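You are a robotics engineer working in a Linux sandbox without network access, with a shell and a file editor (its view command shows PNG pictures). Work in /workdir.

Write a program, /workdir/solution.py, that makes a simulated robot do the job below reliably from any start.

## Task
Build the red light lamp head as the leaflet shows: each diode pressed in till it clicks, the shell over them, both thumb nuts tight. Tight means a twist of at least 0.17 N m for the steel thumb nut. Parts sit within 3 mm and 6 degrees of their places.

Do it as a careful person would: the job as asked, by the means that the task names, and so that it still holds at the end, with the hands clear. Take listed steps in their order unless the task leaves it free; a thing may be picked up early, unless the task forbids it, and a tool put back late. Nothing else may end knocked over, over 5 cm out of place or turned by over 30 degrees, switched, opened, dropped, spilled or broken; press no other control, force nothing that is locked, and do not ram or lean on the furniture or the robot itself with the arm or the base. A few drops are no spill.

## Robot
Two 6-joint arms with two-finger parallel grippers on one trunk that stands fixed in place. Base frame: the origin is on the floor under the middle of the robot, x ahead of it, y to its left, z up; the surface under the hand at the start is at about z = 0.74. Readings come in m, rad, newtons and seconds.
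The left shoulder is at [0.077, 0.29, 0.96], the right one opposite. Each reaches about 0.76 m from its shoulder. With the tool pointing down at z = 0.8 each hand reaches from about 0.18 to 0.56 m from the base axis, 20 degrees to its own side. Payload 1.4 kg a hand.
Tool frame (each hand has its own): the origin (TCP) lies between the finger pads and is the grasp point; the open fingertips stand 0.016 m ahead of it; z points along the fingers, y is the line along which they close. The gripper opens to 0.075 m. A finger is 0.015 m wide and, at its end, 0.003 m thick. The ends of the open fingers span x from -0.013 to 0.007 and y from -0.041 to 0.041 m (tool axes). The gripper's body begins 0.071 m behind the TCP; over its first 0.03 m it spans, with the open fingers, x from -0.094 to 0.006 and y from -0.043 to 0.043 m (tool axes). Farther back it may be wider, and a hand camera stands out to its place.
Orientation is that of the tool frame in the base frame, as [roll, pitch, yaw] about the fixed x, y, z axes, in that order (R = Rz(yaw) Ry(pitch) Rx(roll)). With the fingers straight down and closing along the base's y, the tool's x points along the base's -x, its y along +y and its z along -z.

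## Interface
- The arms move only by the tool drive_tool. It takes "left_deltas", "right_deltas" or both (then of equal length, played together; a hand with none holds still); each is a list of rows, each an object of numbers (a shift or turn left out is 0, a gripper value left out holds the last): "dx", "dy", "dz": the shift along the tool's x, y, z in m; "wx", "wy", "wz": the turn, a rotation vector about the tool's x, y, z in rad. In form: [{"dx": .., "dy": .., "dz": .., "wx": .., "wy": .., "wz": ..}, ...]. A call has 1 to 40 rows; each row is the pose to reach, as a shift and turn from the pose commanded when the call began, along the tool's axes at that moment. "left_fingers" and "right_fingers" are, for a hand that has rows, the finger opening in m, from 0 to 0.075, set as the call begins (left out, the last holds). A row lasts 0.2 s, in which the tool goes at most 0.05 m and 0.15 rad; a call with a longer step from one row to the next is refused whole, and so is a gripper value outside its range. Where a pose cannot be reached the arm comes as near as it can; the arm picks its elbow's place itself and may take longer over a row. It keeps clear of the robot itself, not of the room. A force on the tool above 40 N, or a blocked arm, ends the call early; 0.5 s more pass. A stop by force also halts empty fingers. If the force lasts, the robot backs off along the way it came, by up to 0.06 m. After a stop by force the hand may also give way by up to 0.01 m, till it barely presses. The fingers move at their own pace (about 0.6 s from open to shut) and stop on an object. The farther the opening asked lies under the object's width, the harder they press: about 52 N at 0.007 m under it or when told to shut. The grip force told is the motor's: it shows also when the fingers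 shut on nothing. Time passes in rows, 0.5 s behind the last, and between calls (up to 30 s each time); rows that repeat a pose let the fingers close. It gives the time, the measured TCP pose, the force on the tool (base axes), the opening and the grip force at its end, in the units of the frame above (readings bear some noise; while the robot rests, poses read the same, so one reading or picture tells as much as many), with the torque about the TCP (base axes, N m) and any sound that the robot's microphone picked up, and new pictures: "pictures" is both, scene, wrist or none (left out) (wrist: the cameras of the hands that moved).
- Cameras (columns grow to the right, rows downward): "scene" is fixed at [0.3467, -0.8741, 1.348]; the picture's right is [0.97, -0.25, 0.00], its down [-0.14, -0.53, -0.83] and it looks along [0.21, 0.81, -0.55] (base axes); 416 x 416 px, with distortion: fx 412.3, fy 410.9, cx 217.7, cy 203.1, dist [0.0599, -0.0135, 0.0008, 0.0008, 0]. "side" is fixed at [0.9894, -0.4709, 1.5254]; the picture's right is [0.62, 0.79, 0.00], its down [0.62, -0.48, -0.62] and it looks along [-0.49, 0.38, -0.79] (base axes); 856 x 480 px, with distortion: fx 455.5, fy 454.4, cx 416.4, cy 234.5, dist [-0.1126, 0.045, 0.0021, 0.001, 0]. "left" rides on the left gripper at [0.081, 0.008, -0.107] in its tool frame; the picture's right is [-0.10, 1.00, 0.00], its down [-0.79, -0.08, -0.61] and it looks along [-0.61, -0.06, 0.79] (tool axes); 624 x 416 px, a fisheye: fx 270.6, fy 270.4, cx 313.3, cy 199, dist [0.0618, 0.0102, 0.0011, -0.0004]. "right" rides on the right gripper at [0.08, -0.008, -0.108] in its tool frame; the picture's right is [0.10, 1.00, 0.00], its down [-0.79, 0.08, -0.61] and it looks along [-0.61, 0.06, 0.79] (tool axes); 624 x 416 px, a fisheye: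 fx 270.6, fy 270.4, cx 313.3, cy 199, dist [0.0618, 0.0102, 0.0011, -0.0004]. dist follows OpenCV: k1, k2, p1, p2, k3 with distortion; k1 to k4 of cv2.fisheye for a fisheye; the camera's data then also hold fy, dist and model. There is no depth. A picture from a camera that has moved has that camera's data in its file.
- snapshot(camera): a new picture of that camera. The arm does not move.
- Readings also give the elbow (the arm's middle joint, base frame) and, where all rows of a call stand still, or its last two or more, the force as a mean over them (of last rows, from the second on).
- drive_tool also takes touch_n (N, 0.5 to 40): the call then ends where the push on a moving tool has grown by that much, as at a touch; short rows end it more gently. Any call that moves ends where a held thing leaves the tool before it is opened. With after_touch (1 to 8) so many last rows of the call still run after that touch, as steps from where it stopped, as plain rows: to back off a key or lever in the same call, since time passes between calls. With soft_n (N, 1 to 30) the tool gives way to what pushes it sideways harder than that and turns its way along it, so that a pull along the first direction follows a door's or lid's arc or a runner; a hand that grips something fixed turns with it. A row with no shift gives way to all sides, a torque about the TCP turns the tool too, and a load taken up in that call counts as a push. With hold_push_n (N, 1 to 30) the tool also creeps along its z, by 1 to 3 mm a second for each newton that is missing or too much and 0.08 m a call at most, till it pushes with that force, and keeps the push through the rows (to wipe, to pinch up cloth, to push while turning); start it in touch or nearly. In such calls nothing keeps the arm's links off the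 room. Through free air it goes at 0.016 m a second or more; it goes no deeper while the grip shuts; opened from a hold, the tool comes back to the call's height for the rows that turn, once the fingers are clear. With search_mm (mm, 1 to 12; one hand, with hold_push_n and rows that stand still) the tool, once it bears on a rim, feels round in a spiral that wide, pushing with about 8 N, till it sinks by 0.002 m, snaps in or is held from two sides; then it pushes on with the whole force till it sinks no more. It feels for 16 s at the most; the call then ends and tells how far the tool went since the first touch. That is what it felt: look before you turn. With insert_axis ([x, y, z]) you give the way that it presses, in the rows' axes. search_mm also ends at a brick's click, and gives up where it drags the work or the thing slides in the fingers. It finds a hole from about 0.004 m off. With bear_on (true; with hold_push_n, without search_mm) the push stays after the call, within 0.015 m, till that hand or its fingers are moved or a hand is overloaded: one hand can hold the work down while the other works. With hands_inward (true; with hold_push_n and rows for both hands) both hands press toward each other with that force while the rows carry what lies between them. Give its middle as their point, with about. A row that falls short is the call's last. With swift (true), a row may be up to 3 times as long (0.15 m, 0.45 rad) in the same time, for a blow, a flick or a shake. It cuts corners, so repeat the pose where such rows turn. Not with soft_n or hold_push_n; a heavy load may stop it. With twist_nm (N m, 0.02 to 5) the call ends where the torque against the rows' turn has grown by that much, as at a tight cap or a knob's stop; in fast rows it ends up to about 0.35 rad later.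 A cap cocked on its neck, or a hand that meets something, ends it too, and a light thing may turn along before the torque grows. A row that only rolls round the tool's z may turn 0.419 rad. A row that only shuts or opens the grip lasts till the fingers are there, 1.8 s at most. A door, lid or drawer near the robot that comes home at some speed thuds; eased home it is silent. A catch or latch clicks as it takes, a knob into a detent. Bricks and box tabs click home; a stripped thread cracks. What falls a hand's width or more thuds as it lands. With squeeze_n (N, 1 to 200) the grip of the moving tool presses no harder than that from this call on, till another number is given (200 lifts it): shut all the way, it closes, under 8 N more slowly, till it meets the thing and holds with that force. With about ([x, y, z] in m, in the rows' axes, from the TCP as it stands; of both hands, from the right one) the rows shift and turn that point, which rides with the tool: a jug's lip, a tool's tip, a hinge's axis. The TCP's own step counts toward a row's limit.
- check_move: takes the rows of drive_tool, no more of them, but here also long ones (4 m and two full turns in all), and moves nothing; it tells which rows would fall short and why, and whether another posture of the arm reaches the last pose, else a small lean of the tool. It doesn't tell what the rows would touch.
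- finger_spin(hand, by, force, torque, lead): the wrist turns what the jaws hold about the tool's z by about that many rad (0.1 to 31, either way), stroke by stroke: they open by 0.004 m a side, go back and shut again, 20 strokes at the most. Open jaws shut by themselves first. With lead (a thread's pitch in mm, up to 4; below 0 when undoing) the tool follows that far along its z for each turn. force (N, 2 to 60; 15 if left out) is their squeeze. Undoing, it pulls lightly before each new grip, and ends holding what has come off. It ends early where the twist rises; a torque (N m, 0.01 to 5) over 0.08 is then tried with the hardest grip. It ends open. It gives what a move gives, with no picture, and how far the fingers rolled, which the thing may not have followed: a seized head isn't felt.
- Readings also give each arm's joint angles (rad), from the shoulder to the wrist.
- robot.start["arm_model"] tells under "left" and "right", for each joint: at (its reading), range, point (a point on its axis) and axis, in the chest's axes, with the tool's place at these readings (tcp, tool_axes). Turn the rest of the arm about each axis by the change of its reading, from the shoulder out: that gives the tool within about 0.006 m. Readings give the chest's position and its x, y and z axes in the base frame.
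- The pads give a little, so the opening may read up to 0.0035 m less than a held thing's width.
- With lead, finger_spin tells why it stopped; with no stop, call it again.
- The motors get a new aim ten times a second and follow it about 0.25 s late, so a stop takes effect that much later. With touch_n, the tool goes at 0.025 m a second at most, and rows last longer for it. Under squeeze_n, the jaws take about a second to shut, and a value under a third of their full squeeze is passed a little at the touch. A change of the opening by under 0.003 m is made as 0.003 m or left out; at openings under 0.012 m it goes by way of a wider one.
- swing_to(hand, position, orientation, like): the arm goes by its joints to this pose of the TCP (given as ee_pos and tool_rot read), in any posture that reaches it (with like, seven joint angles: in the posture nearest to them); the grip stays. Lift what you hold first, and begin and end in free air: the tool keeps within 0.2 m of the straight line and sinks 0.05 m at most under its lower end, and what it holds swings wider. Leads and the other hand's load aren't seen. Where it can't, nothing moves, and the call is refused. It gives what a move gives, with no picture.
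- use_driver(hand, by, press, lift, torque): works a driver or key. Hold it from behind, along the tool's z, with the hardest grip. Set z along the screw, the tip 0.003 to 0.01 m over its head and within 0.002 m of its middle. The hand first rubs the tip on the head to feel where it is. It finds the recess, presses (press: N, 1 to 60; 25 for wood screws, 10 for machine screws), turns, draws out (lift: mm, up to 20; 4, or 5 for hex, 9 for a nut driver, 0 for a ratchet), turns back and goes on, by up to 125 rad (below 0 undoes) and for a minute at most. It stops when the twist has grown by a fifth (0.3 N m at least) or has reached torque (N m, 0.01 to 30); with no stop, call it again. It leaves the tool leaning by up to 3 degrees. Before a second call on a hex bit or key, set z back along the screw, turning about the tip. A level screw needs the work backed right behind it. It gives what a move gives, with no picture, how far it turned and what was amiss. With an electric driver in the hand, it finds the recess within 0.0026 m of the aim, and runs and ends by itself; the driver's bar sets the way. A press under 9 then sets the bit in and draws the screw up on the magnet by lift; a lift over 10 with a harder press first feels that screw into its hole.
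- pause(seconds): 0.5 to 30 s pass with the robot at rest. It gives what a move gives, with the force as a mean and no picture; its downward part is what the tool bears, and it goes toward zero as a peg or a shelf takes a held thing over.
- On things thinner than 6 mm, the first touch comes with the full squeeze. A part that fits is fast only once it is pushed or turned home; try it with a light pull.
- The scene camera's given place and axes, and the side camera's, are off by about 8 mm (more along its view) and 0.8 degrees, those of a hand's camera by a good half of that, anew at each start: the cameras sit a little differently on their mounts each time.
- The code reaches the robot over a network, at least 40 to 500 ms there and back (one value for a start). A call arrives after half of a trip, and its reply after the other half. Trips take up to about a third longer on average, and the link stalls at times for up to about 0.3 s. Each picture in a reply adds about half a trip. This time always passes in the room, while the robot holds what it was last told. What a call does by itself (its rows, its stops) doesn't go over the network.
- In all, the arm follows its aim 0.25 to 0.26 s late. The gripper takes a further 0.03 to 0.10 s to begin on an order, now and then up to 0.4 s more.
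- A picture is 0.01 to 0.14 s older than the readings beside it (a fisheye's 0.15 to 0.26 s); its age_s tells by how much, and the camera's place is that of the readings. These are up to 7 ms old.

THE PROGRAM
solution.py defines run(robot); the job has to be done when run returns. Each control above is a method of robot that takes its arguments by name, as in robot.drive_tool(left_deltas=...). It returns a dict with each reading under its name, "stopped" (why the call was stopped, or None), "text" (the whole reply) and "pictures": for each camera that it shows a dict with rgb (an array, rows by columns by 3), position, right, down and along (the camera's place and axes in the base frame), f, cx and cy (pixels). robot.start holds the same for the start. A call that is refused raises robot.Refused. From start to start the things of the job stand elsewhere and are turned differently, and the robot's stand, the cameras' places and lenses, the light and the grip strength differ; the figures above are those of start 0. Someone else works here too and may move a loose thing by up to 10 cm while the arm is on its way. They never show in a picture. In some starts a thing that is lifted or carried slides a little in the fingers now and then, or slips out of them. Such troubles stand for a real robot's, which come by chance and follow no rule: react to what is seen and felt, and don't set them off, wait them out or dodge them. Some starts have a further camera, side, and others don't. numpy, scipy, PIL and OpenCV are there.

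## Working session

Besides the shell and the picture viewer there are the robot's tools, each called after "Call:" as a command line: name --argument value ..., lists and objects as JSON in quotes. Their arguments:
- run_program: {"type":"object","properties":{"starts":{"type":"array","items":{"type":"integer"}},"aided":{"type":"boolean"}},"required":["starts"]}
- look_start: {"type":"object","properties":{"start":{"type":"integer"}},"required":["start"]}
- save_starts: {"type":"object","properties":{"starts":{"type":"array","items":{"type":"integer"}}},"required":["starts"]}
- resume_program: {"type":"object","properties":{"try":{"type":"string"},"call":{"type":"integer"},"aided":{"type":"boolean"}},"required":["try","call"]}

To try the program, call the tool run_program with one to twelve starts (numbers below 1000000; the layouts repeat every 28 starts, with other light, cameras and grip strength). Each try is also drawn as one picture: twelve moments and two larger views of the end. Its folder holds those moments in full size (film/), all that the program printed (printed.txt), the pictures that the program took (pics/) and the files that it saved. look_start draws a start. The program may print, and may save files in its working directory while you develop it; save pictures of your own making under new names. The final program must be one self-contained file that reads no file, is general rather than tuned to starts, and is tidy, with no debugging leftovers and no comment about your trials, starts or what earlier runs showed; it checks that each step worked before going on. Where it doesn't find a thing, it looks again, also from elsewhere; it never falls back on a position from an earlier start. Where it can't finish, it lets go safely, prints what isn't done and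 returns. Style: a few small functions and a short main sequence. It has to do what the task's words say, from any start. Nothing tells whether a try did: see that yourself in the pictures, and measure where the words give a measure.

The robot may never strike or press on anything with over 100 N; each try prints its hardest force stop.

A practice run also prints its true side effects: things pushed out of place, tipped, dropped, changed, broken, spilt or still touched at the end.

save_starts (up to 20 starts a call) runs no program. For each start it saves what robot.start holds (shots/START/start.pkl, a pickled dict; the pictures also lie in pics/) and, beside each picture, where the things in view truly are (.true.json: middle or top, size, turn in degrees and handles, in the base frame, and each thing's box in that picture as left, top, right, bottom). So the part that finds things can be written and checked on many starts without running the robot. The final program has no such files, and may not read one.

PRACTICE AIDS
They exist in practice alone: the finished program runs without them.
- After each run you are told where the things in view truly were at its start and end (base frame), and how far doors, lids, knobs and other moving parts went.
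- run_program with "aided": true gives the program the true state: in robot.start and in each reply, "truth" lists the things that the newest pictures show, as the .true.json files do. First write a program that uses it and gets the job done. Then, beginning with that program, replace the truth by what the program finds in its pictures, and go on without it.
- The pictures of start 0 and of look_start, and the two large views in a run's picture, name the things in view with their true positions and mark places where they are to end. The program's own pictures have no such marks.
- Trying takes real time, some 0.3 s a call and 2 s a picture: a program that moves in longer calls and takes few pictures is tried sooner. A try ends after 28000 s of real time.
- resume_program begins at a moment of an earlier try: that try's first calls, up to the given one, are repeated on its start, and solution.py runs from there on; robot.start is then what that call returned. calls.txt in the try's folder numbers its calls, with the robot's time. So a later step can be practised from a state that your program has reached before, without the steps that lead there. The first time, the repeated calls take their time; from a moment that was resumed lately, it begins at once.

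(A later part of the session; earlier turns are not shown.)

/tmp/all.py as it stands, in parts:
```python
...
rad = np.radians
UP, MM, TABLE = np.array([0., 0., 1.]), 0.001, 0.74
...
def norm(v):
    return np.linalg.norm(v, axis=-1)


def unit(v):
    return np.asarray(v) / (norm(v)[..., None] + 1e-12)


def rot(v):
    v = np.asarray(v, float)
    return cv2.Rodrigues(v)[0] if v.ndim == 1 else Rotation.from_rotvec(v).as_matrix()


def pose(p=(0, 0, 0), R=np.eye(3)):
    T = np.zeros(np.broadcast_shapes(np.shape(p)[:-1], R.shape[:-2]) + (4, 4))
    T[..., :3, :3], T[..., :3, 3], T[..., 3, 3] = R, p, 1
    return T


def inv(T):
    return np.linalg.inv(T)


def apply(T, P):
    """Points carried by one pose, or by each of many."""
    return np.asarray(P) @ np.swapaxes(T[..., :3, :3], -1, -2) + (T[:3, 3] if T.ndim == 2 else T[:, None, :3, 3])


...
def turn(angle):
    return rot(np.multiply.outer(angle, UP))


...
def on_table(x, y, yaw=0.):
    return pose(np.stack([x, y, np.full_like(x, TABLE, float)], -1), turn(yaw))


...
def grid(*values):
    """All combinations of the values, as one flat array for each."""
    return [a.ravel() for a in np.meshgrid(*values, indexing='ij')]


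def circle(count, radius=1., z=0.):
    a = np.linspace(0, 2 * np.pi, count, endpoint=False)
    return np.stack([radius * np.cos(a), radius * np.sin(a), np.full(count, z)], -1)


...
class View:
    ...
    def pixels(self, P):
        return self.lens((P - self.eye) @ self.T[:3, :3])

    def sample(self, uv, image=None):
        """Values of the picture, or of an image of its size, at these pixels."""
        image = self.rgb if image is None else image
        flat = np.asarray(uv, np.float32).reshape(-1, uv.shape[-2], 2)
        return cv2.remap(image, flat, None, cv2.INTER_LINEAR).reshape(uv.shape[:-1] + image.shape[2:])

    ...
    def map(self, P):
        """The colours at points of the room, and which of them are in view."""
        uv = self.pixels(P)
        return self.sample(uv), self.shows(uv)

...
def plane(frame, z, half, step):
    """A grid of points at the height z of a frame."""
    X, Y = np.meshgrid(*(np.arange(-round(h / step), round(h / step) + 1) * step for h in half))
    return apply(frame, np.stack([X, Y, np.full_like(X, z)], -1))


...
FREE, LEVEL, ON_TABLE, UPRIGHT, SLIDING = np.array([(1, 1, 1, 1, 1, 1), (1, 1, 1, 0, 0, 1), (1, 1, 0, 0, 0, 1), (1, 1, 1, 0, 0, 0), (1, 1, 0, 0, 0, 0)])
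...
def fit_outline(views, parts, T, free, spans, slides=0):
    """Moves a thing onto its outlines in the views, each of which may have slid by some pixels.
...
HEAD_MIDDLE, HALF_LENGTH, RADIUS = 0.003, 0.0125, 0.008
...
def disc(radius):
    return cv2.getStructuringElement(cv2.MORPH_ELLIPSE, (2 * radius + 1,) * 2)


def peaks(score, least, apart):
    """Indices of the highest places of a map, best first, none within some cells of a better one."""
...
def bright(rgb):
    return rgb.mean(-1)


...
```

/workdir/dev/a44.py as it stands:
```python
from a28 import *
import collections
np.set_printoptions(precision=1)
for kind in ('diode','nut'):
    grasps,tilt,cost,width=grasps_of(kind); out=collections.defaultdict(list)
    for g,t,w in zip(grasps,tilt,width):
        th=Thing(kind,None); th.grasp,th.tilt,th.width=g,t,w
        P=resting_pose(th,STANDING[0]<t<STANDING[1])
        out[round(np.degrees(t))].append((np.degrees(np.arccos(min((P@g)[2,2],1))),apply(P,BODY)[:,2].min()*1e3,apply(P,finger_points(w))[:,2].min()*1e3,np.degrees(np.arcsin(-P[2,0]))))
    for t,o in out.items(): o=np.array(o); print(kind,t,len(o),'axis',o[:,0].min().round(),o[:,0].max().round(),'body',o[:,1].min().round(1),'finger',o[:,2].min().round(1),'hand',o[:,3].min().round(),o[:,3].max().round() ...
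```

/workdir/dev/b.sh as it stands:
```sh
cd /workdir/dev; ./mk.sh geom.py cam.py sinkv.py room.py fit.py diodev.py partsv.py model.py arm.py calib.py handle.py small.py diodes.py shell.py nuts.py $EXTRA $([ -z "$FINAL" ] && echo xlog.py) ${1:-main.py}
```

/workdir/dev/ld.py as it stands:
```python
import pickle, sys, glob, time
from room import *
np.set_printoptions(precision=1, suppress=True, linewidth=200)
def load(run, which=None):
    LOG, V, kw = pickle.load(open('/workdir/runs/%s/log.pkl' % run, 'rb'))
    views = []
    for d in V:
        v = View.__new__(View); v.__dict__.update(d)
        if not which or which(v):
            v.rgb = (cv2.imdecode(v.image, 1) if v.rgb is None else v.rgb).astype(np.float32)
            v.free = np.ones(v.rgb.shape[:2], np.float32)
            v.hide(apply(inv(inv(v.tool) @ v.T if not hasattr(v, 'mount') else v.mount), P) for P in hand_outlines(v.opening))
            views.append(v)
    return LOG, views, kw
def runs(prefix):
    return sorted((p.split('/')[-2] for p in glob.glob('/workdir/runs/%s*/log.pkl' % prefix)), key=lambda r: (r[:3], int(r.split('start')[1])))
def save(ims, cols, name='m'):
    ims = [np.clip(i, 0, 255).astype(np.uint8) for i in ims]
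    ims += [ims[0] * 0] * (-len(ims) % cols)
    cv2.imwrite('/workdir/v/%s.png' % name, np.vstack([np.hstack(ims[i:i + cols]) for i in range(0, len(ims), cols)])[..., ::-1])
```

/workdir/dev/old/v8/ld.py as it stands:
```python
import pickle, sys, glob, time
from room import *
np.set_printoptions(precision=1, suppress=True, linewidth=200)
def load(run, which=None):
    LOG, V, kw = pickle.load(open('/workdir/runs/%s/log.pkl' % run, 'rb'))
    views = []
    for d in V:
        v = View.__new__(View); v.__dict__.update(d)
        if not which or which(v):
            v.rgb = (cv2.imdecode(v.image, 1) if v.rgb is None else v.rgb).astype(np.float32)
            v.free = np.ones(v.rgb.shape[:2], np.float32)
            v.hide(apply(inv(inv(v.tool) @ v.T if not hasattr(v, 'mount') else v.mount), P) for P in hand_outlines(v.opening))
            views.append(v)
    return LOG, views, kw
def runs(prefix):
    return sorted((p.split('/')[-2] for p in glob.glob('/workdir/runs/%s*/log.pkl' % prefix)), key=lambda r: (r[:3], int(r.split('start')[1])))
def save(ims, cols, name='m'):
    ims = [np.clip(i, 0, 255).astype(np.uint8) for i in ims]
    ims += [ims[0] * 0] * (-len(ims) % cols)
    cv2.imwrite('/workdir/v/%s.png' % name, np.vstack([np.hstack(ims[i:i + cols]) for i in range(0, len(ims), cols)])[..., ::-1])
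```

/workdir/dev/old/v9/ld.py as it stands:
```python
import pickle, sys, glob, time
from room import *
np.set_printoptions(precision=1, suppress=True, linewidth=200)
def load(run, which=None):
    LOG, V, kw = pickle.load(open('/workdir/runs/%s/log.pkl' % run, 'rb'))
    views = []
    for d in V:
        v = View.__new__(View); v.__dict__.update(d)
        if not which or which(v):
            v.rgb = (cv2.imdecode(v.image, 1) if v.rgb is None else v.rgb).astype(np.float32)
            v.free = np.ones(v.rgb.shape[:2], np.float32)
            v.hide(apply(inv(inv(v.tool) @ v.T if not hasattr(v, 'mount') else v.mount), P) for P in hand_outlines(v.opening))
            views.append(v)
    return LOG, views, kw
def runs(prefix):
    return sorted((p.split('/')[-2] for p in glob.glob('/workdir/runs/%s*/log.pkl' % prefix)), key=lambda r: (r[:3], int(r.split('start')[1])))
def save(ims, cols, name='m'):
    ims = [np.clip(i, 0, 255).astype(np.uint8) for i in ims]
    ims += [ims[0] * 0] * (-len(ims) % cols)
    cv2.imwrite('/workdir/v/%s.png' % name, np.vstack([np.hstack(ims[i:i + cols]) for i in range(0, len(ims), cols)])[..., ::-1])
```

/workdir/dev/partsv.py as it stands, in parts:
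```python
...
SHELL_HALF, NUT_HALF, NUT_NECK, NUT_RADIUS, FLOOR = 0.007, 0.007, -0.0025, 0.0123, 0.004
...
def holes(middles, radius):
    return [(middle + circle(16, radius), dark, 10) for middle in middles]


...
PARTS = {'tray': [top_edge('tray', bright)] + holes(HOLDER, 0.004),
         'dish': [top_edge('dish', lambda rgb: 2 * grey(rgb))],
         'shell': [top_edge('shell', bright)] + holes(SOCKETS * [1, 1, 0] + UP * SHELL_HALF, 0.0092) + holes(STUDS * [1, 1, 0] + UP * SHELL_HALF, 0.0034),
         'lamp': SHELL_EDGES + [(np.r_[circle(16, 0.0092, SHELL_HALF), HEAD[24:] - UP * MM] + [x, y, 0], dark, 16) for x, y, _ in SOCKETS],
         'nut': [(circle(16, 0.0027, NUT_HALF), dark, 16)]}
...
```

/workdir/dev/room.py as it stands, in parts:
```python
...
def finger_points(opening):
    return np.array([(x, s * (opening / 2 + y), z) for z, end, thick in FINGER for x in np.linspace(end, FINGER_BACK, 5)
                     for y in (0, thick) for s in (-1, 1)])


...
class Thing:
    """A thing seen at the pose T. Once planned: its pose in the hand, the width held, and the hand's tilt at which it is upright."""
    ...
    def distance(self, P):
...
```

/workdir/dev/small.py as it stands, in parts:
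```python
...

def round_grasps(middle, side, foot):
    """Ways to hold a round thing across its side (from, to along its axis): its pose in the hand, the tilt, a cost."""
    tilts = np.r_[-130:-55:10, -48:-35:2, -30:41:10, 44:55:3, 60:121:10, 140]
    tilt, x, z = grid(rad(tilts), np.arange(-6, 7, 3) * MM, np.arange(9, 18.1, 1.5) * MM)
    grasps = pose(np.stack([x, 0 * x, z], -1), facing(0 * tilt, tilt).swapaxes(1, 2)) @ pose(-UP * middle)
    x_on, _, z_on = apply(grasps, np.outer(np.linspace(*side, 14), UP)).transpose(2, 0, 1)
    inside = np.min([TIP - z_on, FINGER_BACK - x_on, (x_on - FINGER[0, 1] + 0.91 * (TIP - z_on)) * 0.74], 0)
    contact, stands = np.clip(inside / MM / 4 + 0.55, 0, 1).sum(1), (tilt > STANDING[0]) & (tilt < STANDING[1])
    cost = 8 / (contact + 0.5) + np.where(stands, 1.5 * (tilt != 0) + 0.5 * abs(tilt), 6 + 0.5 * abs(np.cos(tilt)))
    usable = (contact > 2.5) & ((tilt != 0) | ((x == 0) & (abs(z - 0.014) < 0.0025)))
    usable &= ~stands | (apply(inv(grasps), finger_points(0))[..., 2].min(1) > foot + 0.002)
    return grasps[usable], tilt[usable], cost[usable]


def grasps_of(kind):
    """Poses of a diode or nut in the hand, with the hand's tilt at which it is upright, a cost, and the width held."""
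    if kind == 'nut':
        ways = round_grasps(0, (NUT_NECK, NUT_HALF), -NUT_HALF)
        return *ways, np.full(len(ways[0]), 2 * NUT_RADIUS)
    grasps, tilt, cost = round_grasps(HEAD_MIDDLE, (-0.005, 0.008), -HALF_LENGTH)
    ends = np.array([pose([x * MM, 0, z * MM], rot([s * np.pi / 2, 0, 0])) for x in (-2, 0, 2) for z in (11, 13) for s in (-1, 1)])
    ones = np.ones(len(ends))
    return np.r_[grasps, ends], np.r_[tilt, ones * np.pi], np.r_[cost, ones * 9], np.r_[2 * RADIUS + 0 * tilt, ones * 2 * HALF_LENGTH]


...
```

View /workdir/v/m.png

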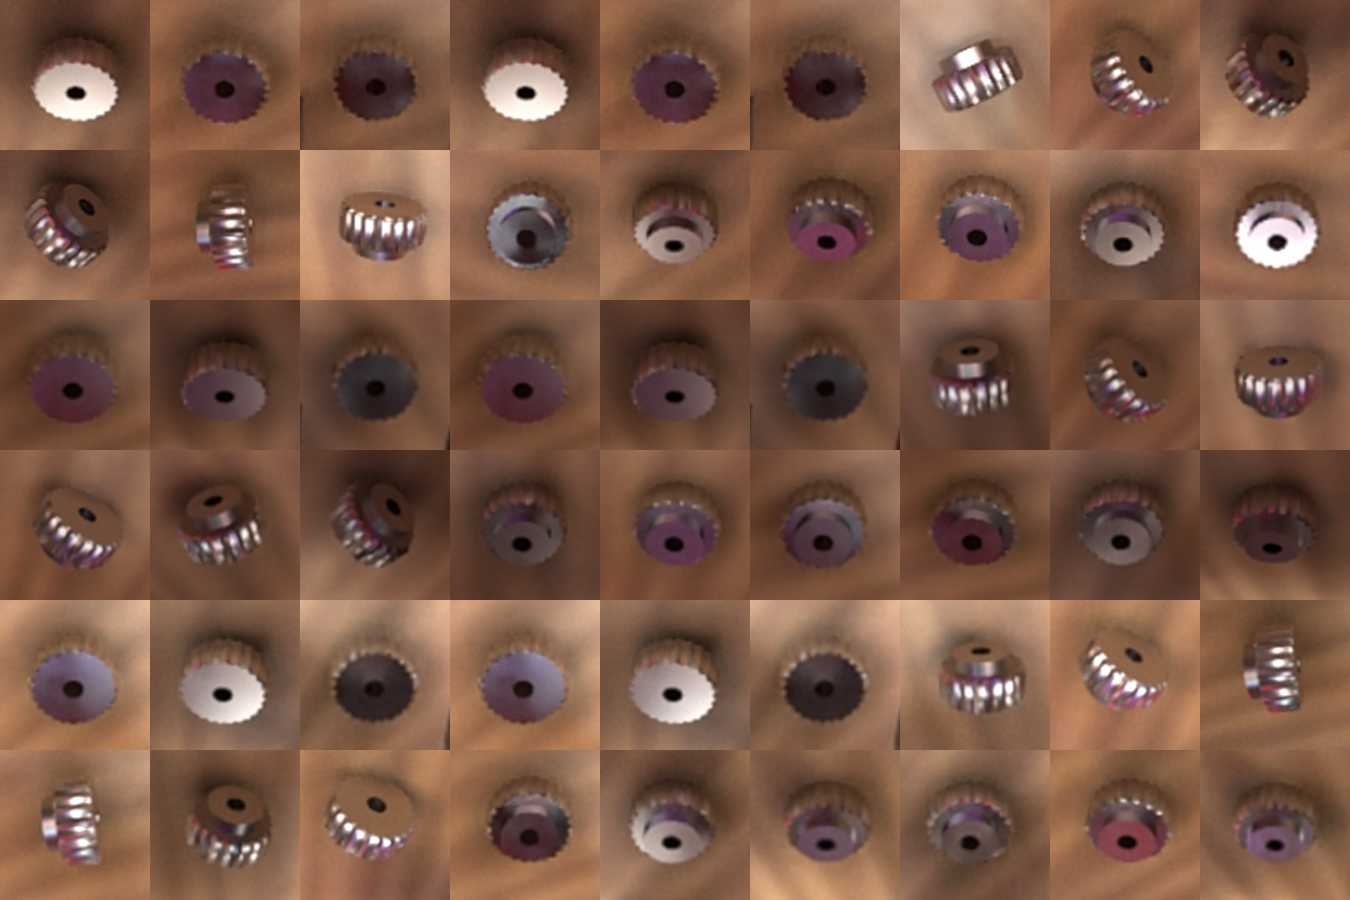

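```bash
cd /workdir/dev && python3 - <<'E'
s=open('small.py').read()
s=s.replace('''def round_grasps(middle, side, foot):
    """Ways to hold a round thing across its side (from, to along its axis): its pose in the hand, the tilt, a cost."""''','''def round_grasps(middle, side, foot, radius):
    """Ways to hold a round thing across its side (from, to along its axis): its pose in the hand, the tilt, a cost, the width."""''')
s=s.replace('''    usable &= ~stands | (apply(inv(grasps), finger_points(0))[..., 2].min(1) > foot + 0.002)
    return grasps[usable], tilt[usable], cost[usable]
''','''    fingers = apply(inv(grasps), finger_points(0))
    usable &= np.where(stands, fingers[..., 2].min(1) > foot + 0.002, (fingers[..., 0].T * np.sign(tilt)).max(0) < radius + 0.001)
    return grasps[usable], tilt[usable], cost[usable], np.full(usable.sum(), 2 * radius)
''')
s=s.replace('''        ways = round_grasps(0, (NUT_NECK, NUT_HALF), -NUT_HALF)
        return *ways, np.full(len(ways[0]), 2 * NUT_RADIUS)
    grasps, tilt, cost = round_grasps(HEAD_MIDDLE, (-0.005, 0.008), -HALF_LENGTH)
''','''        return round_grasps(0, (NUT_NECK, NUT_HALF), -NUT_HALF, NUT_RADIUS)
    grasps, tilt, cost, width = round_grasps(HEAD_MIDDLE, (-0.005, 0.008), -HALF_LENGTH, RADIUS)
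''')
s=s.replace("np.r_[2 * RADIUS + 0 * tilt, ones * 2 * HALF_LENGTH]","np.r_[width, ones * 2 * HALF_LENGTH]")
open('small.py','w').write(s)
E
python3 a44.py | awk '{printf "%s %s n%s f%s; ", $1,$2,$3,$10}'; echo
cat > a46.py <<'E'
from ld import *
from partsv import *
import builtins; builtins.say=lambda *a:0
np.set_printoptions(precision=2)
contrast=lambda d:norm(d)*.8
HOLE=lambda z:(circle(16,.0027,z),dark,16)
def faces(views,p):
    m,T,sl=fit_outline(views,[HOLE(.007)],pose(p),SLIDING,(2,1.5,1))
    out=[m]
    for parts in ([(circle(24,.012,.007),contrast,24)],[(circle(24,.012,.0025),contrast,24)],[(circle(24,.008,.007),contrast,24)]):
        out.append(fit_outline(views,parts+[HOLE(.007)],T,np.zeros(6),(1.2,1),sl)[0])
    return np.array(out)
if __name__=='__main__':
  for r in ('038_start57','038_start59','038_start61'):
    LOG,V,kw=load(r,lambda v:v.tag in('x2','s2'))
    a,b,T=kw['poses'][2]; p=np.r_[T[:2,3],.747]
    for vs in (V[0:2],V[3:5],V[1:3],V[4:6],[v for v in V[6:] if v.map(p+circle(4,.006,.007))[1].all() and norm(v.eye-p)<.38]): print('flipped',r,len(vs),faces(vs,p))
  import re
  for r in runs('036')+runs('035'):
    L=re.findall(r'nut\d t=\d+ v(\d+) steel \[(.*?)\]',open('/workdir/runs/%s/notes.txt'%r).read())
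    ns={int(n)+d for n,_ in L for d in (0,-1)}
    LOG,V,kw=load(r,lambda v:v.n in ns); V={v.n:v for v in V}
    print(r,*[faces([V[int(n)-1],V[int(n)]],np.array(p.split(),float)/1e3) for n,p in L])
E
python3 a46.py
```

```text
diode -130 n28 f-0.7; diode -120 n29 f-0.9; diode -110 n29 f-0.9; diode -100 n29 f-0.8; diode -90 n29 f0.9; diode -80 n29 f-0.6; diode -70 n26 f-0.9; diode -60 n23 f-0.5; diode -48 n23 f-0.5; diode -46 n23 f-0.5; diode -44 n24 f-0.7; diode -42 n24 f-1.0; diode -40 n33 f3.4; diode -38 n33 f3.4; diode -36 n33 f3.5; diode -30 n33 f4.1; diode -20 n34 f5.3; diode -10 n34 f6.7; diode 0 n3 f11.5; diode 10 n34 f6.4; diode 20 n34 f4.6; diode 30 n33 f3.2; diode 40 n32 f2.1; diode 44 n31 f2.9; diode 47 n31 f2.6; diode 50 n31 f2.4; diode 53 n27 f-0.4; diode 60 n26 f-0.9; diode 70 n27 f-0.9; diode 80 n29 f-0.8; diode 90 n30 f0.9; diode 100 n29 f-0.6; diode 110 n29 f-0.9; diode 120 n26 f-0.5; diode 140 n23 f-1.0; diode 180 n12 f2.9; nut -130 n29 f0.2; nut -120 n29 f0.8; nut -110 n29 f2.0; nut -100 n30 f3.4; nut -90 n30 f5.2; nut -80 n30 f3.1; nut -70 n32 f1.3; nut -60 n33 f-0.1; nut -48 n32 f-0.3; nut -46 n32 f-0.4; nut -44 n32 f-0.6; nut -42 n32 f-0.8; nut -40 n18 f2.1; nut -38 n18 f2.2; nut -36 n18 f2.1; nut -30 n19 f2.1; nut -20 n22 f2.0; nut -10 n23 f2.2; nut 0 n3 f3.0; nut 10 n22 f2.4; nut 20 n19 f2.0; nut 30 n14 f2.7; nut 40 n14 f2.1; nut 44 n12 f2.7; nut 47 n12 f2.6; nut 50 n13 f2.1; nut 53 n33 f0.3; nut 60 n32 f0.8; nut 70 n32 f2.0; nut 80 n29 f3.4; nut 90 n29 f5.2; nut 100 n29 f3.1; nut 110 n29 f1.3; nut 120 n28 f-0.1; nut 140 n27 f-0.9; 
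flipped 038_start57 2 [0.9  0.46 0.51 0.71]
flipped 038_start57 2 [0.99 0.45 0.58 0.71]
flipped 038_start57 2 [0.95 0.48 0.51 0.76]
flipped 038_start57 2 [0.97 0.45 0.66 0.72]
flipped 038_start57 4 [0.93 0.51 0.74 0.66]
flipped 038_start59 2 [0.95 0.37 0.52 0.6 ]
flipped 038_start59 2 [0.95 0.39 0.55 0.72]
flipped 038_start59 2 [0.99 0.42 0.61 0.59]
flipped 038_start59 2 [0.98 0.43 0.5  0.72]
flipped 038_start59 5 [0.93 0.48 0.69 0.66]
flipped 038_start61 2 [0.93 0.45 0.59 0.75]
flipped 038_start61 2 [0.9  0.37 0.54 0.64]
flipped 038_start61 2 [0.91 0.43 0.57 0.77]
flipped 038_start61 2 [0.91 0.42 0.54 0.67]
flipped 038_start61 4 [0.94 0.52 0.69 0.65]
036_start37 [0.98 0.52 0.45 0.4 ] [0.92 0.46 0.44 0.38] [0.92 0.47 0.42 0.39] [0.95 0.48 0.42 0.39] [0.92 0.62 0.42 0.38] [0.92 0.55 0.45 0.43]
036_start38 [0.98 0.59 0.43 0.4 ] [0.98 0.52 0.45 0.41] [0.96 0.57 0.42 0.41] [0.99 0.49 0.44 0.42]
036_start39 [0.95 0.52 0.43 0.39] [0.97 0.52 0.47 0.43] [0.92 0.54 0.42 0.35] [0.94 0.5  0.45 0.4 ]
036_start40 [0.9  0.66 0.59 0.36] [0.95 0.48 0.44 0.39] [0.6  0.53 0.4  0.25] [0.95 0.49 0.42 0.4 ]
036_start41 [0.91 0.41 0.45 0.37] [0.91 0.45 0.42 0.4 ] [0.58 0.7  0.53 0.26] [0.97 0.53 0.44 0.4 ]
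036_start42 [0.98 0.54 0.45 0.41] [0.97 0.53 0.48 0.42] [0.97 0.54 0.43 0.42] [0.95 0.55 0.44 0.41]
036_start43 [0.97 0.57 0.44 0.4 ] [0.99 0.57 0.44 0.41] [0.99 0.6  0.46 0.4 ] [0.97 0.48 0.45 0.41]
036_start44
036_start52 [0.88 0.43 0.4  0.35] [0.91 0.51 0.43 0.39] [0.91 0.48 0.4  0.37] [0.93 0.48 0.43 0.39]
036_start56 [0.98 0.6  0.45 0.41] [0.98 0.63 0.46 0.4 ] [0.93 0.51 0.43 0.4 ]
035_start28 [0.97 0.53 0.46 0.43] [0.97 0.53 0.46 0.43] [0.84 0.58 0.38 0.3 ] [0.96 0.6  0.45 0.42] [0.96 0.54 0.44 0.42]
035_start31 [0.96 0.57 0.45 0.39] [0.98 0.54 0.45 0.4 ] [0.95 0.49 0.43 0.39] [0.99 0.57 0.46 0.41]
035_start34 [0.76 0.52 0.4  0.34] [0.83 0.45 0.37 0.36] [0.83 0.4  0.37 0.35] [0.82 0.63 0.36 0.33] [0.88 0.45 0.42 0.38]
035_start35 [0.93 0.57 0.44 0.38] [0.89 0.49 0.43 0.37] [0.96 0.49 0.44 0.4 ] [0.98 0.48 0.47 0.41]
035_start36 [0.92 0.6  0.47 0.37] [0.96 0.5  0.44 0.41] [0.95 0.5  0.43 0.4 ] [0.98 0.46 0.51 0.41]
035_start47 [0.96 0.5  0.45 0.4 ] [0.98 0.51 0.43 0.41] [0.96 0.51 0.43 0.41] [0.97 0.49 0.44 0.41]
```

```bash
cd /workdir/dev && cat > a47.py <<'E'
from ld import *
from partsv import *
import builtins; builtins.say=lambda *a:0
np.set_printoptions(precision=1)
contrast=lambda d:norm(d)*.8
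NUT=np.r_[circle(24,.0123,.007),circle(24,.0123,-.0025),circle(24,.008,-.007)]
PARTS['tipped nut']=[(NUT,contrast,40)]+holes([UP*.007,-UP*.007],.0027)
def glints(views,around,reach):
    P=plane(on_table(*around),.018,reach,MM); tot=cnt=0
    for view in views:
        rgb,seen=view.map(P)
        light=np.log(rgb[...,2]+15)
        busy=cv2.morphologyEx(light,cv2.MORPH_TOPHAT,disc(2))
        weight = cv2.erode(seen.astype(np.float32), disc(8)) * np.clip((0.38 - norm(P - view.eye)) / 0.1, 0, 1) * (unit(view.eye - P)[..., 2] > 0.5)
        tot,cnt=tot+busy*weight,cnt+weight
    return P,cv2.GaussianBlur(tot/(cnt+.2),(0,0),5)
def fit_tipped(views,p):
    starts=[pose(np.r_[p[:2],TABLE+h],turn(a)@rot([0,t,0])) for h,t in ((.0123,np.pi/2),(.0106,.8)) for a in rad(np.arange(0,360,30))]
    rough=sorted((fit_outline(views,PARTS['tipped nut'],T,LEVEL,(5,3,2)) for T in starts),key=lambda f:-f[0])
    return [fit_outline(views,PARTS['tipped nut'],T,LEVEL,(2,1.5,1),sl)[:2] for _,T,sl in rough[:4]]
if __name__=='__main__':
  ims=[]
  for r in ('038_start57','038_start59','038_start61'):
    LOG,V,kw=load(r,lambda v:v.tag in('x1','s1'))
    a,b,T0=kw['poses'][1]; things=[Thing(k,T,c) for k,T,c in kw['things'] if k!='nut']
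    for vs,around,reach in ((V[0:2],T0[:2,3],(.07,.07)),(V[3:5],T0[:2,3],(.07,.07)),(V[6:],(.42,-.09),(.25,.48))):
        P,sc=glints(vs,around,reach)
        if len(vs)>3: ims.append(cv2.cvtColor((sc*1500).clip(0,255).astype(np.uint8),cv2.COLOR_GRAY2RGB))
        print(r,len(vs))
        for k in peaks(sc,.035,20):
            p=P[k]
            if not (.19<p[0]<.655) or any(t.distance(p[None]-UP*.008)<.009 for t in things if t.kind!='dish'): continue
            sh=[v for v in vs if v.map(p+circle(4,.014))[1].all() and norm(v.eye-p)<.38]
            if sh: print('   ',(p-T0[:3,3])*1e3,'%.3f'%sc[k],len(sh),*['| %.2f %s %.0f t%.0f'%(m,(T[:3,3]-T0[:3,3])*1e3,np.degrees(np.arccos(-T[:3,2]@T0[:3,2])),np.degrees(np.arccos(T[2,2]))) for m,T in sorted(fit_tipped(sh,p),key=lambda f:-f[0])])
  save(ims,3)
E
time python3 a47.py
```

```text
038_start57 2
    [-2.  2.  5.] 0.224 2 | 0.32 [ 0.2 -0.8 -3.5] 1 t90 | 0.24 [-1.3  3.3 -1.4] 80 t90 | 0.21 [-0.1  1.7 -4.3] 55 t46 | 0.19 [-0.   3.6 -0.5] 66 t90
038_start57 2
    [-3.  5.  5.] 0.214 2 | 0.24 [-1.9  5.3 -7.4] 68 t46 | 0.23 [-2.   4.4 -7.2] 55 t46 | 0.21 [-0.7  6.2 -4. ] 128 t90 | 0.20 [-1.5  5.5 -6.1] 97 t46
    [14. -6.  5.] 0.066 2 | 0.16 [12.1 -3.7 -2.4] 98 t46 | 0.14 [12.4 -6.  -0.1] 135 t46 | 0.10 [13.2 -7.4  1. ] 54 t46 | 0.10 [14.7 -5.9 -0.5] 103 t90
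038_start57 13
    [0.1 1.9 5. ] 0.128 4 | 0.50 [ 1.9  0.  -1.9] 0 t90 | 0.49 [ 1.6  0.4 -3.4] 4 t90 | 0.39 [ 1.5  1.5 -3.3] 174 t90 | 0.36 [-0.4 -2.1 -1.1] 101 t46
038_start59 2
    [-2.   1.   4.8] 0.200 2 | 0.19 [ 1.5  1.5 -8.2] 61 t90 | 0.19 [-1.2  0.6 -1.8] 110 t90 | 0.18 [-0.5 -0.5 -7.6] 132 t46 | 0.17 [-1.7 -0.7 -3.6] 111 t90
    [ 70.  -30.    4.8] 0.057 2 | 0.28 [ 68.8 -28.9  -5.7] 75 t46 | 0.27 [ 70.2 -30.1  -7.1] 75 t46 | 0.26 [ 67.6 -31.2  -4.1] 74 t46 | 0.12 [ 74.8 -29.5   0.1] 65 t90
    [70.  70.   4.8] 0.055 1 | 0.15 [70.6 73.5 -4.3] 131 t46 | 0.14 [72.  67.2 -5.1] 92 t46 | 0.14 [72.3 67.1 -5.3] 92 t46 | 0.10 [72.9 71.2 -4.5] 112 t46
    [70.  13.   4.8] 0.046 2 | 0.36 [70.8 10.8  0.6] 75 t46 | 0.36 [69.3 13.1  1.9] 75 t46 | 0.35 [71.4 10.8 -0.1] 75 t46 | 0.20 [72.3 12.3  2.9] 79 t90
    [ 70.  -51.    4.8] 0.040 2 | 0.32 [ 65.9 -51.1  -0.1] 76 t46 | 0.31 [ 67.  -50.1  -1.4] 75 t46 | 0.30 [ 71.7 -49.9  -6.5] 76 t46 | 0.30 [ 70.2 -47.4  -5.2] 75 t46
    [69.  -7.   4.8] 0.036 2 | 0.29 [69.2 -6.1 -8.4] 75 t46 | 0.14 [70.1 -5.8 -3.6] 107 t46 | 0.13 [72.3 -9.3  0.7] 33 t90 | 0.11 [68.9 -7.3 -1.6] 108 t46
038_start59 2
    [-2.   1.   4.8] 0.220 2 | 0.21 [-1.1 -2.4 -3.4] 75 t90 | 0.19 [-0.4 -2.1 -4.8] 160 t90 | 0.19 [-1.4 -1.2 -4. ] 110 t90 | 0.17 [ 0.2  0.1 -5.8] 25 t90
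    [ 70.  -39.    4.8] 0.057 2 | 0.24 [ 65.6 -39.3  -2. ] 75 t46 | 0.24 [ 66.4 -41.2  -2.6] 75 t46 | 0.23 [ 69.1 -38.8  -5.8] 75 t46 | 0.09 [ 71.7 -37.6  -2.5] 74 t46
    [ 70.  -60.    4.8] 0.038 1 | 0.32 [ 70.6 -61.7  -5. ] 75 t46 | 0.31 [ 71.7 -59.9  -6.3] 75 t46 | 0.31 [ 72.7 -59.9  -7.2] 75 t46 | 0.09 [ 76.  -60.8   0.3] 79 t90
    [70.  15.   4.8] 0.037 1 | 0.24 [77.5 13.3 -0.3] 160 t90 | 0.24 [73.5 16.3 -2.8] 73 t46 | 0.18 [67.1 19.4  6.9] 90 t90 | 0.12 [74.2 16.4 -1.3] 127 t46
038_start59 13
    [ 0.3 -1.6  4.8] 0.104 5 | 0.45 [ 0.5 -2.9 -2.9] 1 t90 | 0.45 [ 0.5 -2.9 -2.9] 2 t90 | 0.34 [ 1.1 -1.5 -3. ] 177 t90 | 0.34 [ 1.  -1.5 -3.1] 170 t90
    [ 74.3 -17.6   4.8] 0.040 5 | 0.21 [ 77.4 -16.7  -3.2] 45 t46 | 0.20 [ 74.8 -16.2  -2.3] 73 t46 | 0.20 [ 77.  -13.6  -2.2] 116 t46 | 0.20 [ 77.3 -14.2  -2.3] 119 t46
    [226.3  82.4   4.8] 0.037 3 | 0.25 [225.2  83.   -3.7] 134 t46 | 0.23 [225.5  79.7  -3.2] 120 t46 | 0.22 [226.6  79.3  -2.3] 63 t46 | 0.21 [227.   83.2  -2.9] 134 t46
038_start61 2
    [-4.   3.   4.3] 0.166 2 | 0.25 [-1.5  1.9 -4.1] 44 t46 | 0.24 [-1.2  2.7 -6.1] 44 t46 | 0.22 [-2.1  1.5 -4.1] 2 t90 | 0.18 [-3.2  0.8 -6.2] 60 t90
038_start61 2
    [-4.   3.   4.3] 0.198 2 | 0.23 [-2.2  2.5 -5.3] 47 t46 | 0.21 [-3.2  3.4 -5.1] 45 t46 | 0.20 [-3.7  1.3 -3.3] 170 t90 | 0.20 [-4.1  2.  -3.5] 21 t90
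038_start61 13
    [-3.8  0.7  4.3] 0.114 3 | 0.39 [-0.2  0.7 -3.5] 55 t46 | 0.39 [-1.5  0.1 -4. ] 1 t90 | 0.36 [-1.1  2.5 -3.7] 178 t90 | 0.33 [-1.3  3.2 -6. ] 134 t46
    [-72.8  97.7   4.3] 0.056 4 | 0.26 [-77.1 100.6  -5.2] 133 t46 | 0.22 [-76.   99.1   0.2] 49 t90 | 0.21 [-76.  103.5   0.6] 179 t90 | 0.20 [-76.3 100.    0.5] 22 t90
real	0m9.480s
user	0m9.484s
sys	0m0.365s
```

View /workdir/v/m.png

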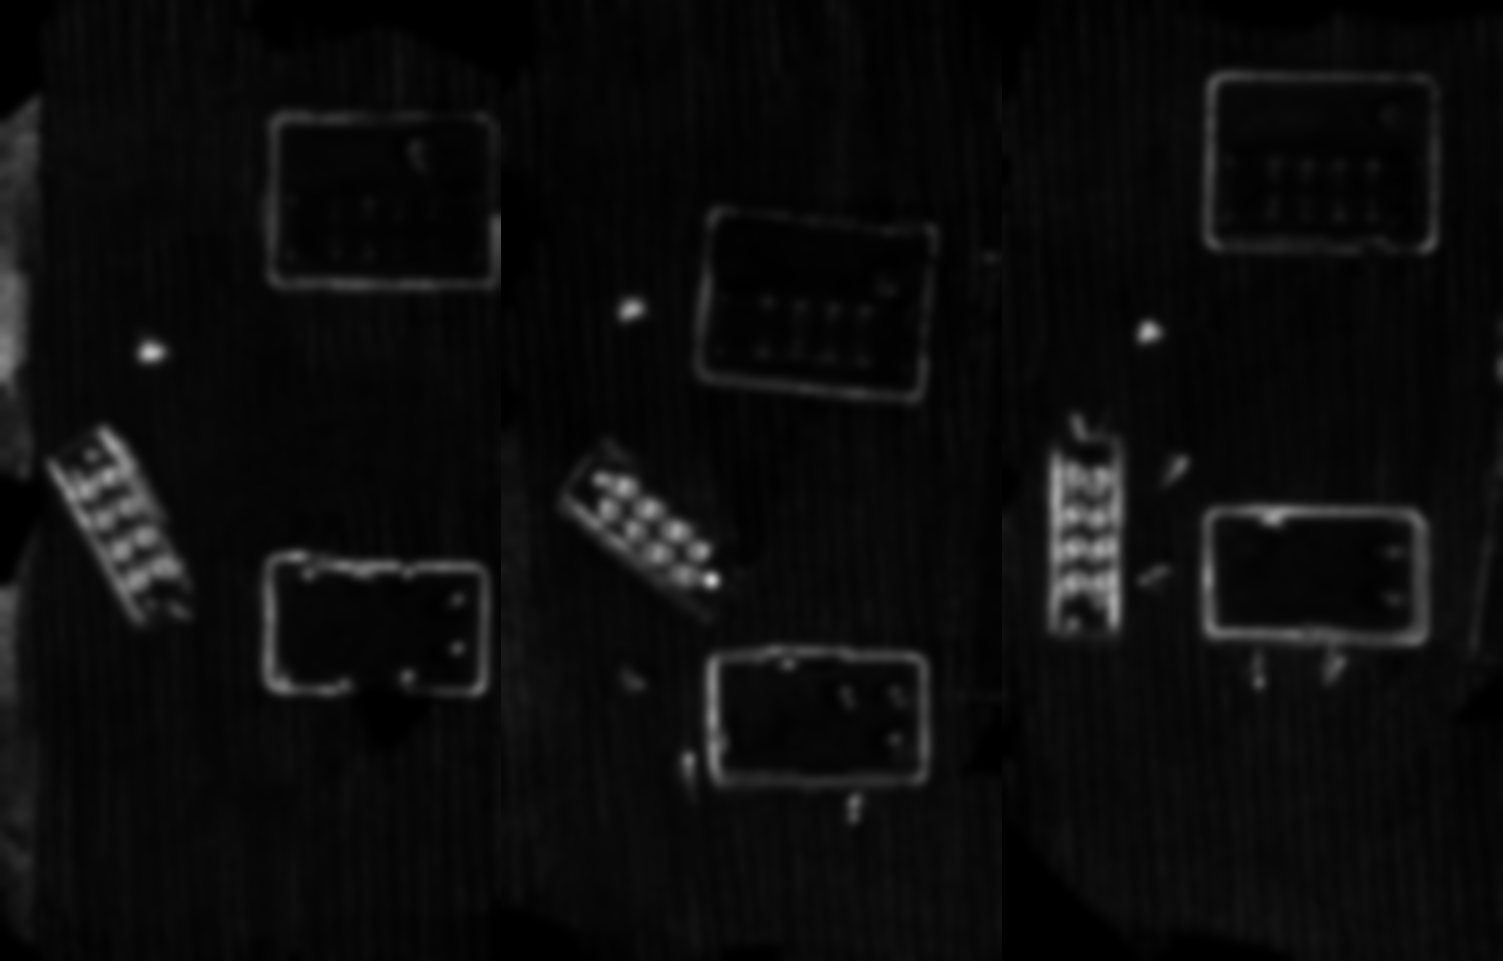

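```bash
cd /workdir/dev && cat > a48.py <<'E'
from a47 import *
import itertools
def glint(rgb): return cv2.morphologyEx(np.log(rgb[...,2]+15),cv2.MORPH_TOPHAT,disc(2))
def fit_tipped(views,p,wh=1.):
    T=None
    dx,dy,az,tilt=grid(*[np.arange(-6,6.1,1.5)*MM]*2,rad(np.arange(0,360,10)),rad([90,46]))
    R=turn(az)@rot(np.outer(tilt,[0,1,0]))
    T=pose(np.stack([p[0]+dx,p[1]+dy,TABLE+np.sin(tilt)*NUT_RADIUS-np.cos(tilt)*NUT_NECK],-1),R)
    arc=circle(24,NUT_RADIUS)[7:18]
    band=np.concatenate([arc+UP*z*MM for z in (-1,2.25,5.5)]); flank=np.concatenate([arc+UP*z*MM for z in (-5,9.5)])
    score=0
    for v in views:
        g=cv2.GaussianBlur(np.minimum(glint(v.rgb),.4),(0,0),1); light=cv2.GaussianBlur(np.log(bright(v.rgb)+15),(0,0),1)
        s=lambda P,im:v.sample(v.pixels(apply(T,P)),im)
        toward=np.einsum('nij,ni->nj',R,unit(v.eye-T[:,:3,3]))
        w=np.clip(toward@unit(arc).T,0,1)
        score=score+(s(band,g)*np.tile(w,3)).mean(1)-(s(flank,g)*np.tile(w,2)).mean(1)*.5
        for sign in (1,-1):
            score=score+wh*.1*np.clip(s(circle(8,.0055,sign*NUT_HALF),light).min(1)-s(circle(4,.001,sign*NUT_HALF),light).mean(1),0,.6)*np.clip(toward[:,2]*sign*4,0,1)
    return score/len(views),T
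def cases():
  for r in ('038_start57','038_start59','038_start61'):
    LOG,V,kw=load(r,lambda v:v.tag in('x1','s1'))
    a,b,T0=kw['poses'][1]; T0=T0@pose(R=rot([np.pi,0,0])); p=T0[:3,3]
    for vs in (V[0:2],V[3:5],V[0:3],V[3:6],V[0:4],V[2:6],[v for v in V[6:] if v.map(p+circle(4,.014))[1].all() and norm(v.eye-p)<.38]): yield r,vs,T0
  V=pickle.load(open('/tmp/rim.pkl','rb')); T0=pose([.400,-.204,.7523],rot([0,np.pi/2,0]))
  for k in range(0,min(len(V),16),4): yield '56',V[k:k+4],T0
if __name__=='__main__':
  for r,vs,T0 in cases():
    P,sc=glints(vs,T0[:2,3],(.03,.03)); p=P[peaks(sc,0,20)[0]]
    out=[]
    for wh in (1,3):
        s,T=fit_tipped(vs,p,wh); k=s.argmax(); far=T[:,:3,2]@T[k,:3,2]<.85
        out.append('| %.3f (2nd %.3f) %s err %3.0f t%.0f'%(s[k],s[far].max(),(T[k,:3,3]-T0[:3,3])*1e3,np.degrees(np.arccos(T[k,:3,2]@T0[:3,2])),np.degrees(np.arccos(T[k,2,2]))))
    print(r,len(vs),'%.2f'%sc.max(),*out)
E
time python3 a48.py
```

```text
038_start57 2 0.22 | 0.107 (2nd 0.078) [ 1.  -1.  -0.7] err   5 t90 | 0.167 (2nd 0.137) [ 1.  -1.  -0.7] err   5 t90
038_start57 2 0.21 | 0.093 (2nd 0.069) [ 3.  -1.  -0.7] err   5 t90 | 0.153 (2nd 0.129) [ 3.  -1.  -0.7] err   5 t90
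038_start57 3 0.19 | 0.103 (2nd 0.071) [ 1.  -1.5 -0.7] err   5 t90 | 0.183 (2nd 0.151) [ 1.   0.  -0.7] err   5 t90
038_start57 3 0.21 | 0.087 (2nd 0.070) [ 2.   0.  -0.7] err   5 t90 | 0.130 (2nd 0.097) [ 0.5  0.  -0.7] err   5 t90
038_start57 4 0.19 | 0.104 (2nd 0.082) [ 0.5 -0.5 -0.7] err   5 t90 | 0.194 (2nd 0.172) [ 0.5 -0.5 -0.7] err   5 t90
038_start57 4 0.19 | 0.095 (2nd 0.068) [ 2.  -0.5 -0.7] err   5 t90 | 0.156 (2nd 0.126) [ 2.  -0.5 -0.7] err   5 t90
038_start57 4 0.13 | 0.075 (2nd 0.065) [ 0.  -1.  -0.7] err   5 t90 | 0.118 (2nd 0.106) [ 1.5 -1.  -0.7] err   5 t90
038_start59 2 0.20 | 0.100 (2nd 0.082) [ 1.  -0.5 -0.9] err   5 t90 | 0.160 (2nd 0.142) [ 1.  -0.5 -0.9] err   5 t90
038_start59 2 0.22 | 0.124 (2nd 0.076) [-0.5 -2.  -0.9] err   5 t90 | 0.238 (2nd 0.190) [-0.5 -2.  -0.9] err   5 t90
038_start59 3 0.20 | 0.089 (2nd 0.069) [-0.5 -3.  -0.9] err   5 t90 | 0.150 (2nd 0.103) [ 1.  -3.  -0.9] err   5 t90
038_start59 3 0.19 | 0.121 (2nd 0.086) [ 0.5 -2.  -0.9] err   5 t90 | 0.232 (2nd 0.199) [ 0.5 -2.  -0.9] err   5 t90
038_start59 4 0.21 | 0.095 (2nd 0.067) [-0.5 -3.  -0.9] err   5 t90 | 0.168 (2nd 0.122) [ 1.  -3.  -0.9] err   5 t90
038_start59 4 0.19 | 0.102 (2nd 0.067) [ 0.5 -1.5 -0.9] err   5 t90 | 0.183 (2nd 0.141) [ 0.5 -3.  -0.9] err   5 t90
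038_start59 5 0.10 | 0.070 (2nd 0.053) [ 1.  -2.5 -0.9] err   5 t90 | 0.105 (2nd 0.084) [ 1.  -2.5 -0.9] err   5 t90
038_start61 2 0.17 | 0.124 (2nd 0.076) [-1.   0.  -1.4] err   5 t90 | 0.244 (2nd 0.196) [-1.   0.  -1.4] err   5 t90
038_start61 2 0.20 | 0.100 (2nd 0.089) [-1.   0.  -1.4] err   5 t90 | 0.160 (2nd 0.150) [-1.   0.  -1.4] err   5 t90
038_start61 3 0.20 | 0.106 (2nd 0.072) [-2.   1.  -1.4] err   5 t90 | 0.172 (2nd 0.125) [-2.   1.  -1.4] err   5 t90
038_start61 3 0.19 | 0.095 (2nd 0.067) [-1.  -1.  -1.4] err   5 t90 | 0.175 (2nd 0.148) [-1.  -1.  -1.4] err   5 t90
038_start61 4 0.21 | 0.100 (2nd 0.073) [-2.   0.  -1.4] err   5 t90 | 0.159 (2nd 0.110) [-2.   0.  -1.4] err   5 t90
038_start61 4 0.21 | 0.088 (2nd 0.059) [-2.   0.  -1.4] err   5 t90 | 0.148 (2nd 0.117) [-2.   0.  -1.4] err   5 t90
038_start61 3 0.11 | 0.062 (2nd 0.053) [-1.5  0.  -1.4] err   5 t90 | 0.116 (2nd 0.108) [-1.5  0.  -1.4] err   5 t90
56 4 0.20 | 0.100 (2nd 0.097) [-1.5  1.   0. ] err  10 t90 | 0.166 (2nd 0.162) [-1.5 -0.5  0. ] err   0 t90
56 4 0.21 | 0.113 (2nd 0.102) [-1. -1.  0.] err   0 t90 | 0.146 (2nd 0.124) [-1. -1.  0.] err   0 t90
56 4 0.21 | 0.119 (2nd 0.102) [-1.  -0.5  0. ] err   0 t90 | 0.159 (2nd 0.118) [-1.  -0.5  0. ] err   0 t90
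56 4 0.24 | 0.108 (2nd 0.103) [-1.  0.  0.] err   0 t90 | 0.118 (2nd 0.103) [-1.  0.  0.] err   0 t90
real	0m9.139s
user	0m9.109s
sys	0m0.364s
```

```bash
cd /workdir/runs && grep -n -B2 -A1 "left the tool" 0[23]*/notes.txt | cut -c1-230 | head -90; echo; grep -c "LOST" 0[23]*/notes.txt | grep -v ":0"
```

```text
035_start28/notes.txt-171-   plan left lean 100 at [-0.   0.  17.5] w 0.016 0.014 tilt 6 roll -1 cost 9.9 of 12.6
035_start28/notes.txt-172-   take: seen shift [-0.6  0.8 -0.1] miss [-0.2 -0.2 -0.4  0.1  0.2  0.4] F [ 0.3 -0.4  1.2]
035_start28/notes.txt:173:   [t=1366.1 d6] ['stopped in row 2 (left hand): the held thing left the tool']
035_start28/notes.txt-174-   LOST diode 0.0
--
036_start56/notes.txt-153-   take: seen shift [ 0.2 -1.3  0.3] miss [-0.2  0.1  0.9 -0.2 -0.2 -0.1] F [ 0.4  0.  -0.4]
036_start56/notes.txt-154-   stage at [ 300. -200.] heading -15 option 2 cost 0.7
036_start56/notes.txt:155:   [t=1110.8 nut0] ['stopped in row 8 (right hand): the held thing left the tool']
036_start56/notes.txt-156-   travel missed [45.8 -1.7 61.9] [ 300.3 -200.1  778.1] [ 17.9  23.5 127.4  28.1  90.9  33.1]
--
037_start61/notes.txt-33-   plan right lean 30 at [ 3.   0.  13.5] w 0.0246 0.014 tilt 30 roll 0 cost 2.3 of 2.4
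037_start61/notes.txt-34-   take: seen shift [0.2 1.4 0.5] miss [-0.1 -0.  -0.3  0.1  0.1 -0.1] F [0.1 0.5 1.4]
037_start61/notes.txt:35:   [t=335.9 y] ['stopped in row 5 (right hand): the held thing left the tool']
037_start61/notes.txt-36-   LOST nut 0.0

034_start14/notes.txt:3
035_start28/notes.txt:1
036_start56/notes.txt:1
037_start61/notes.txt:1
```

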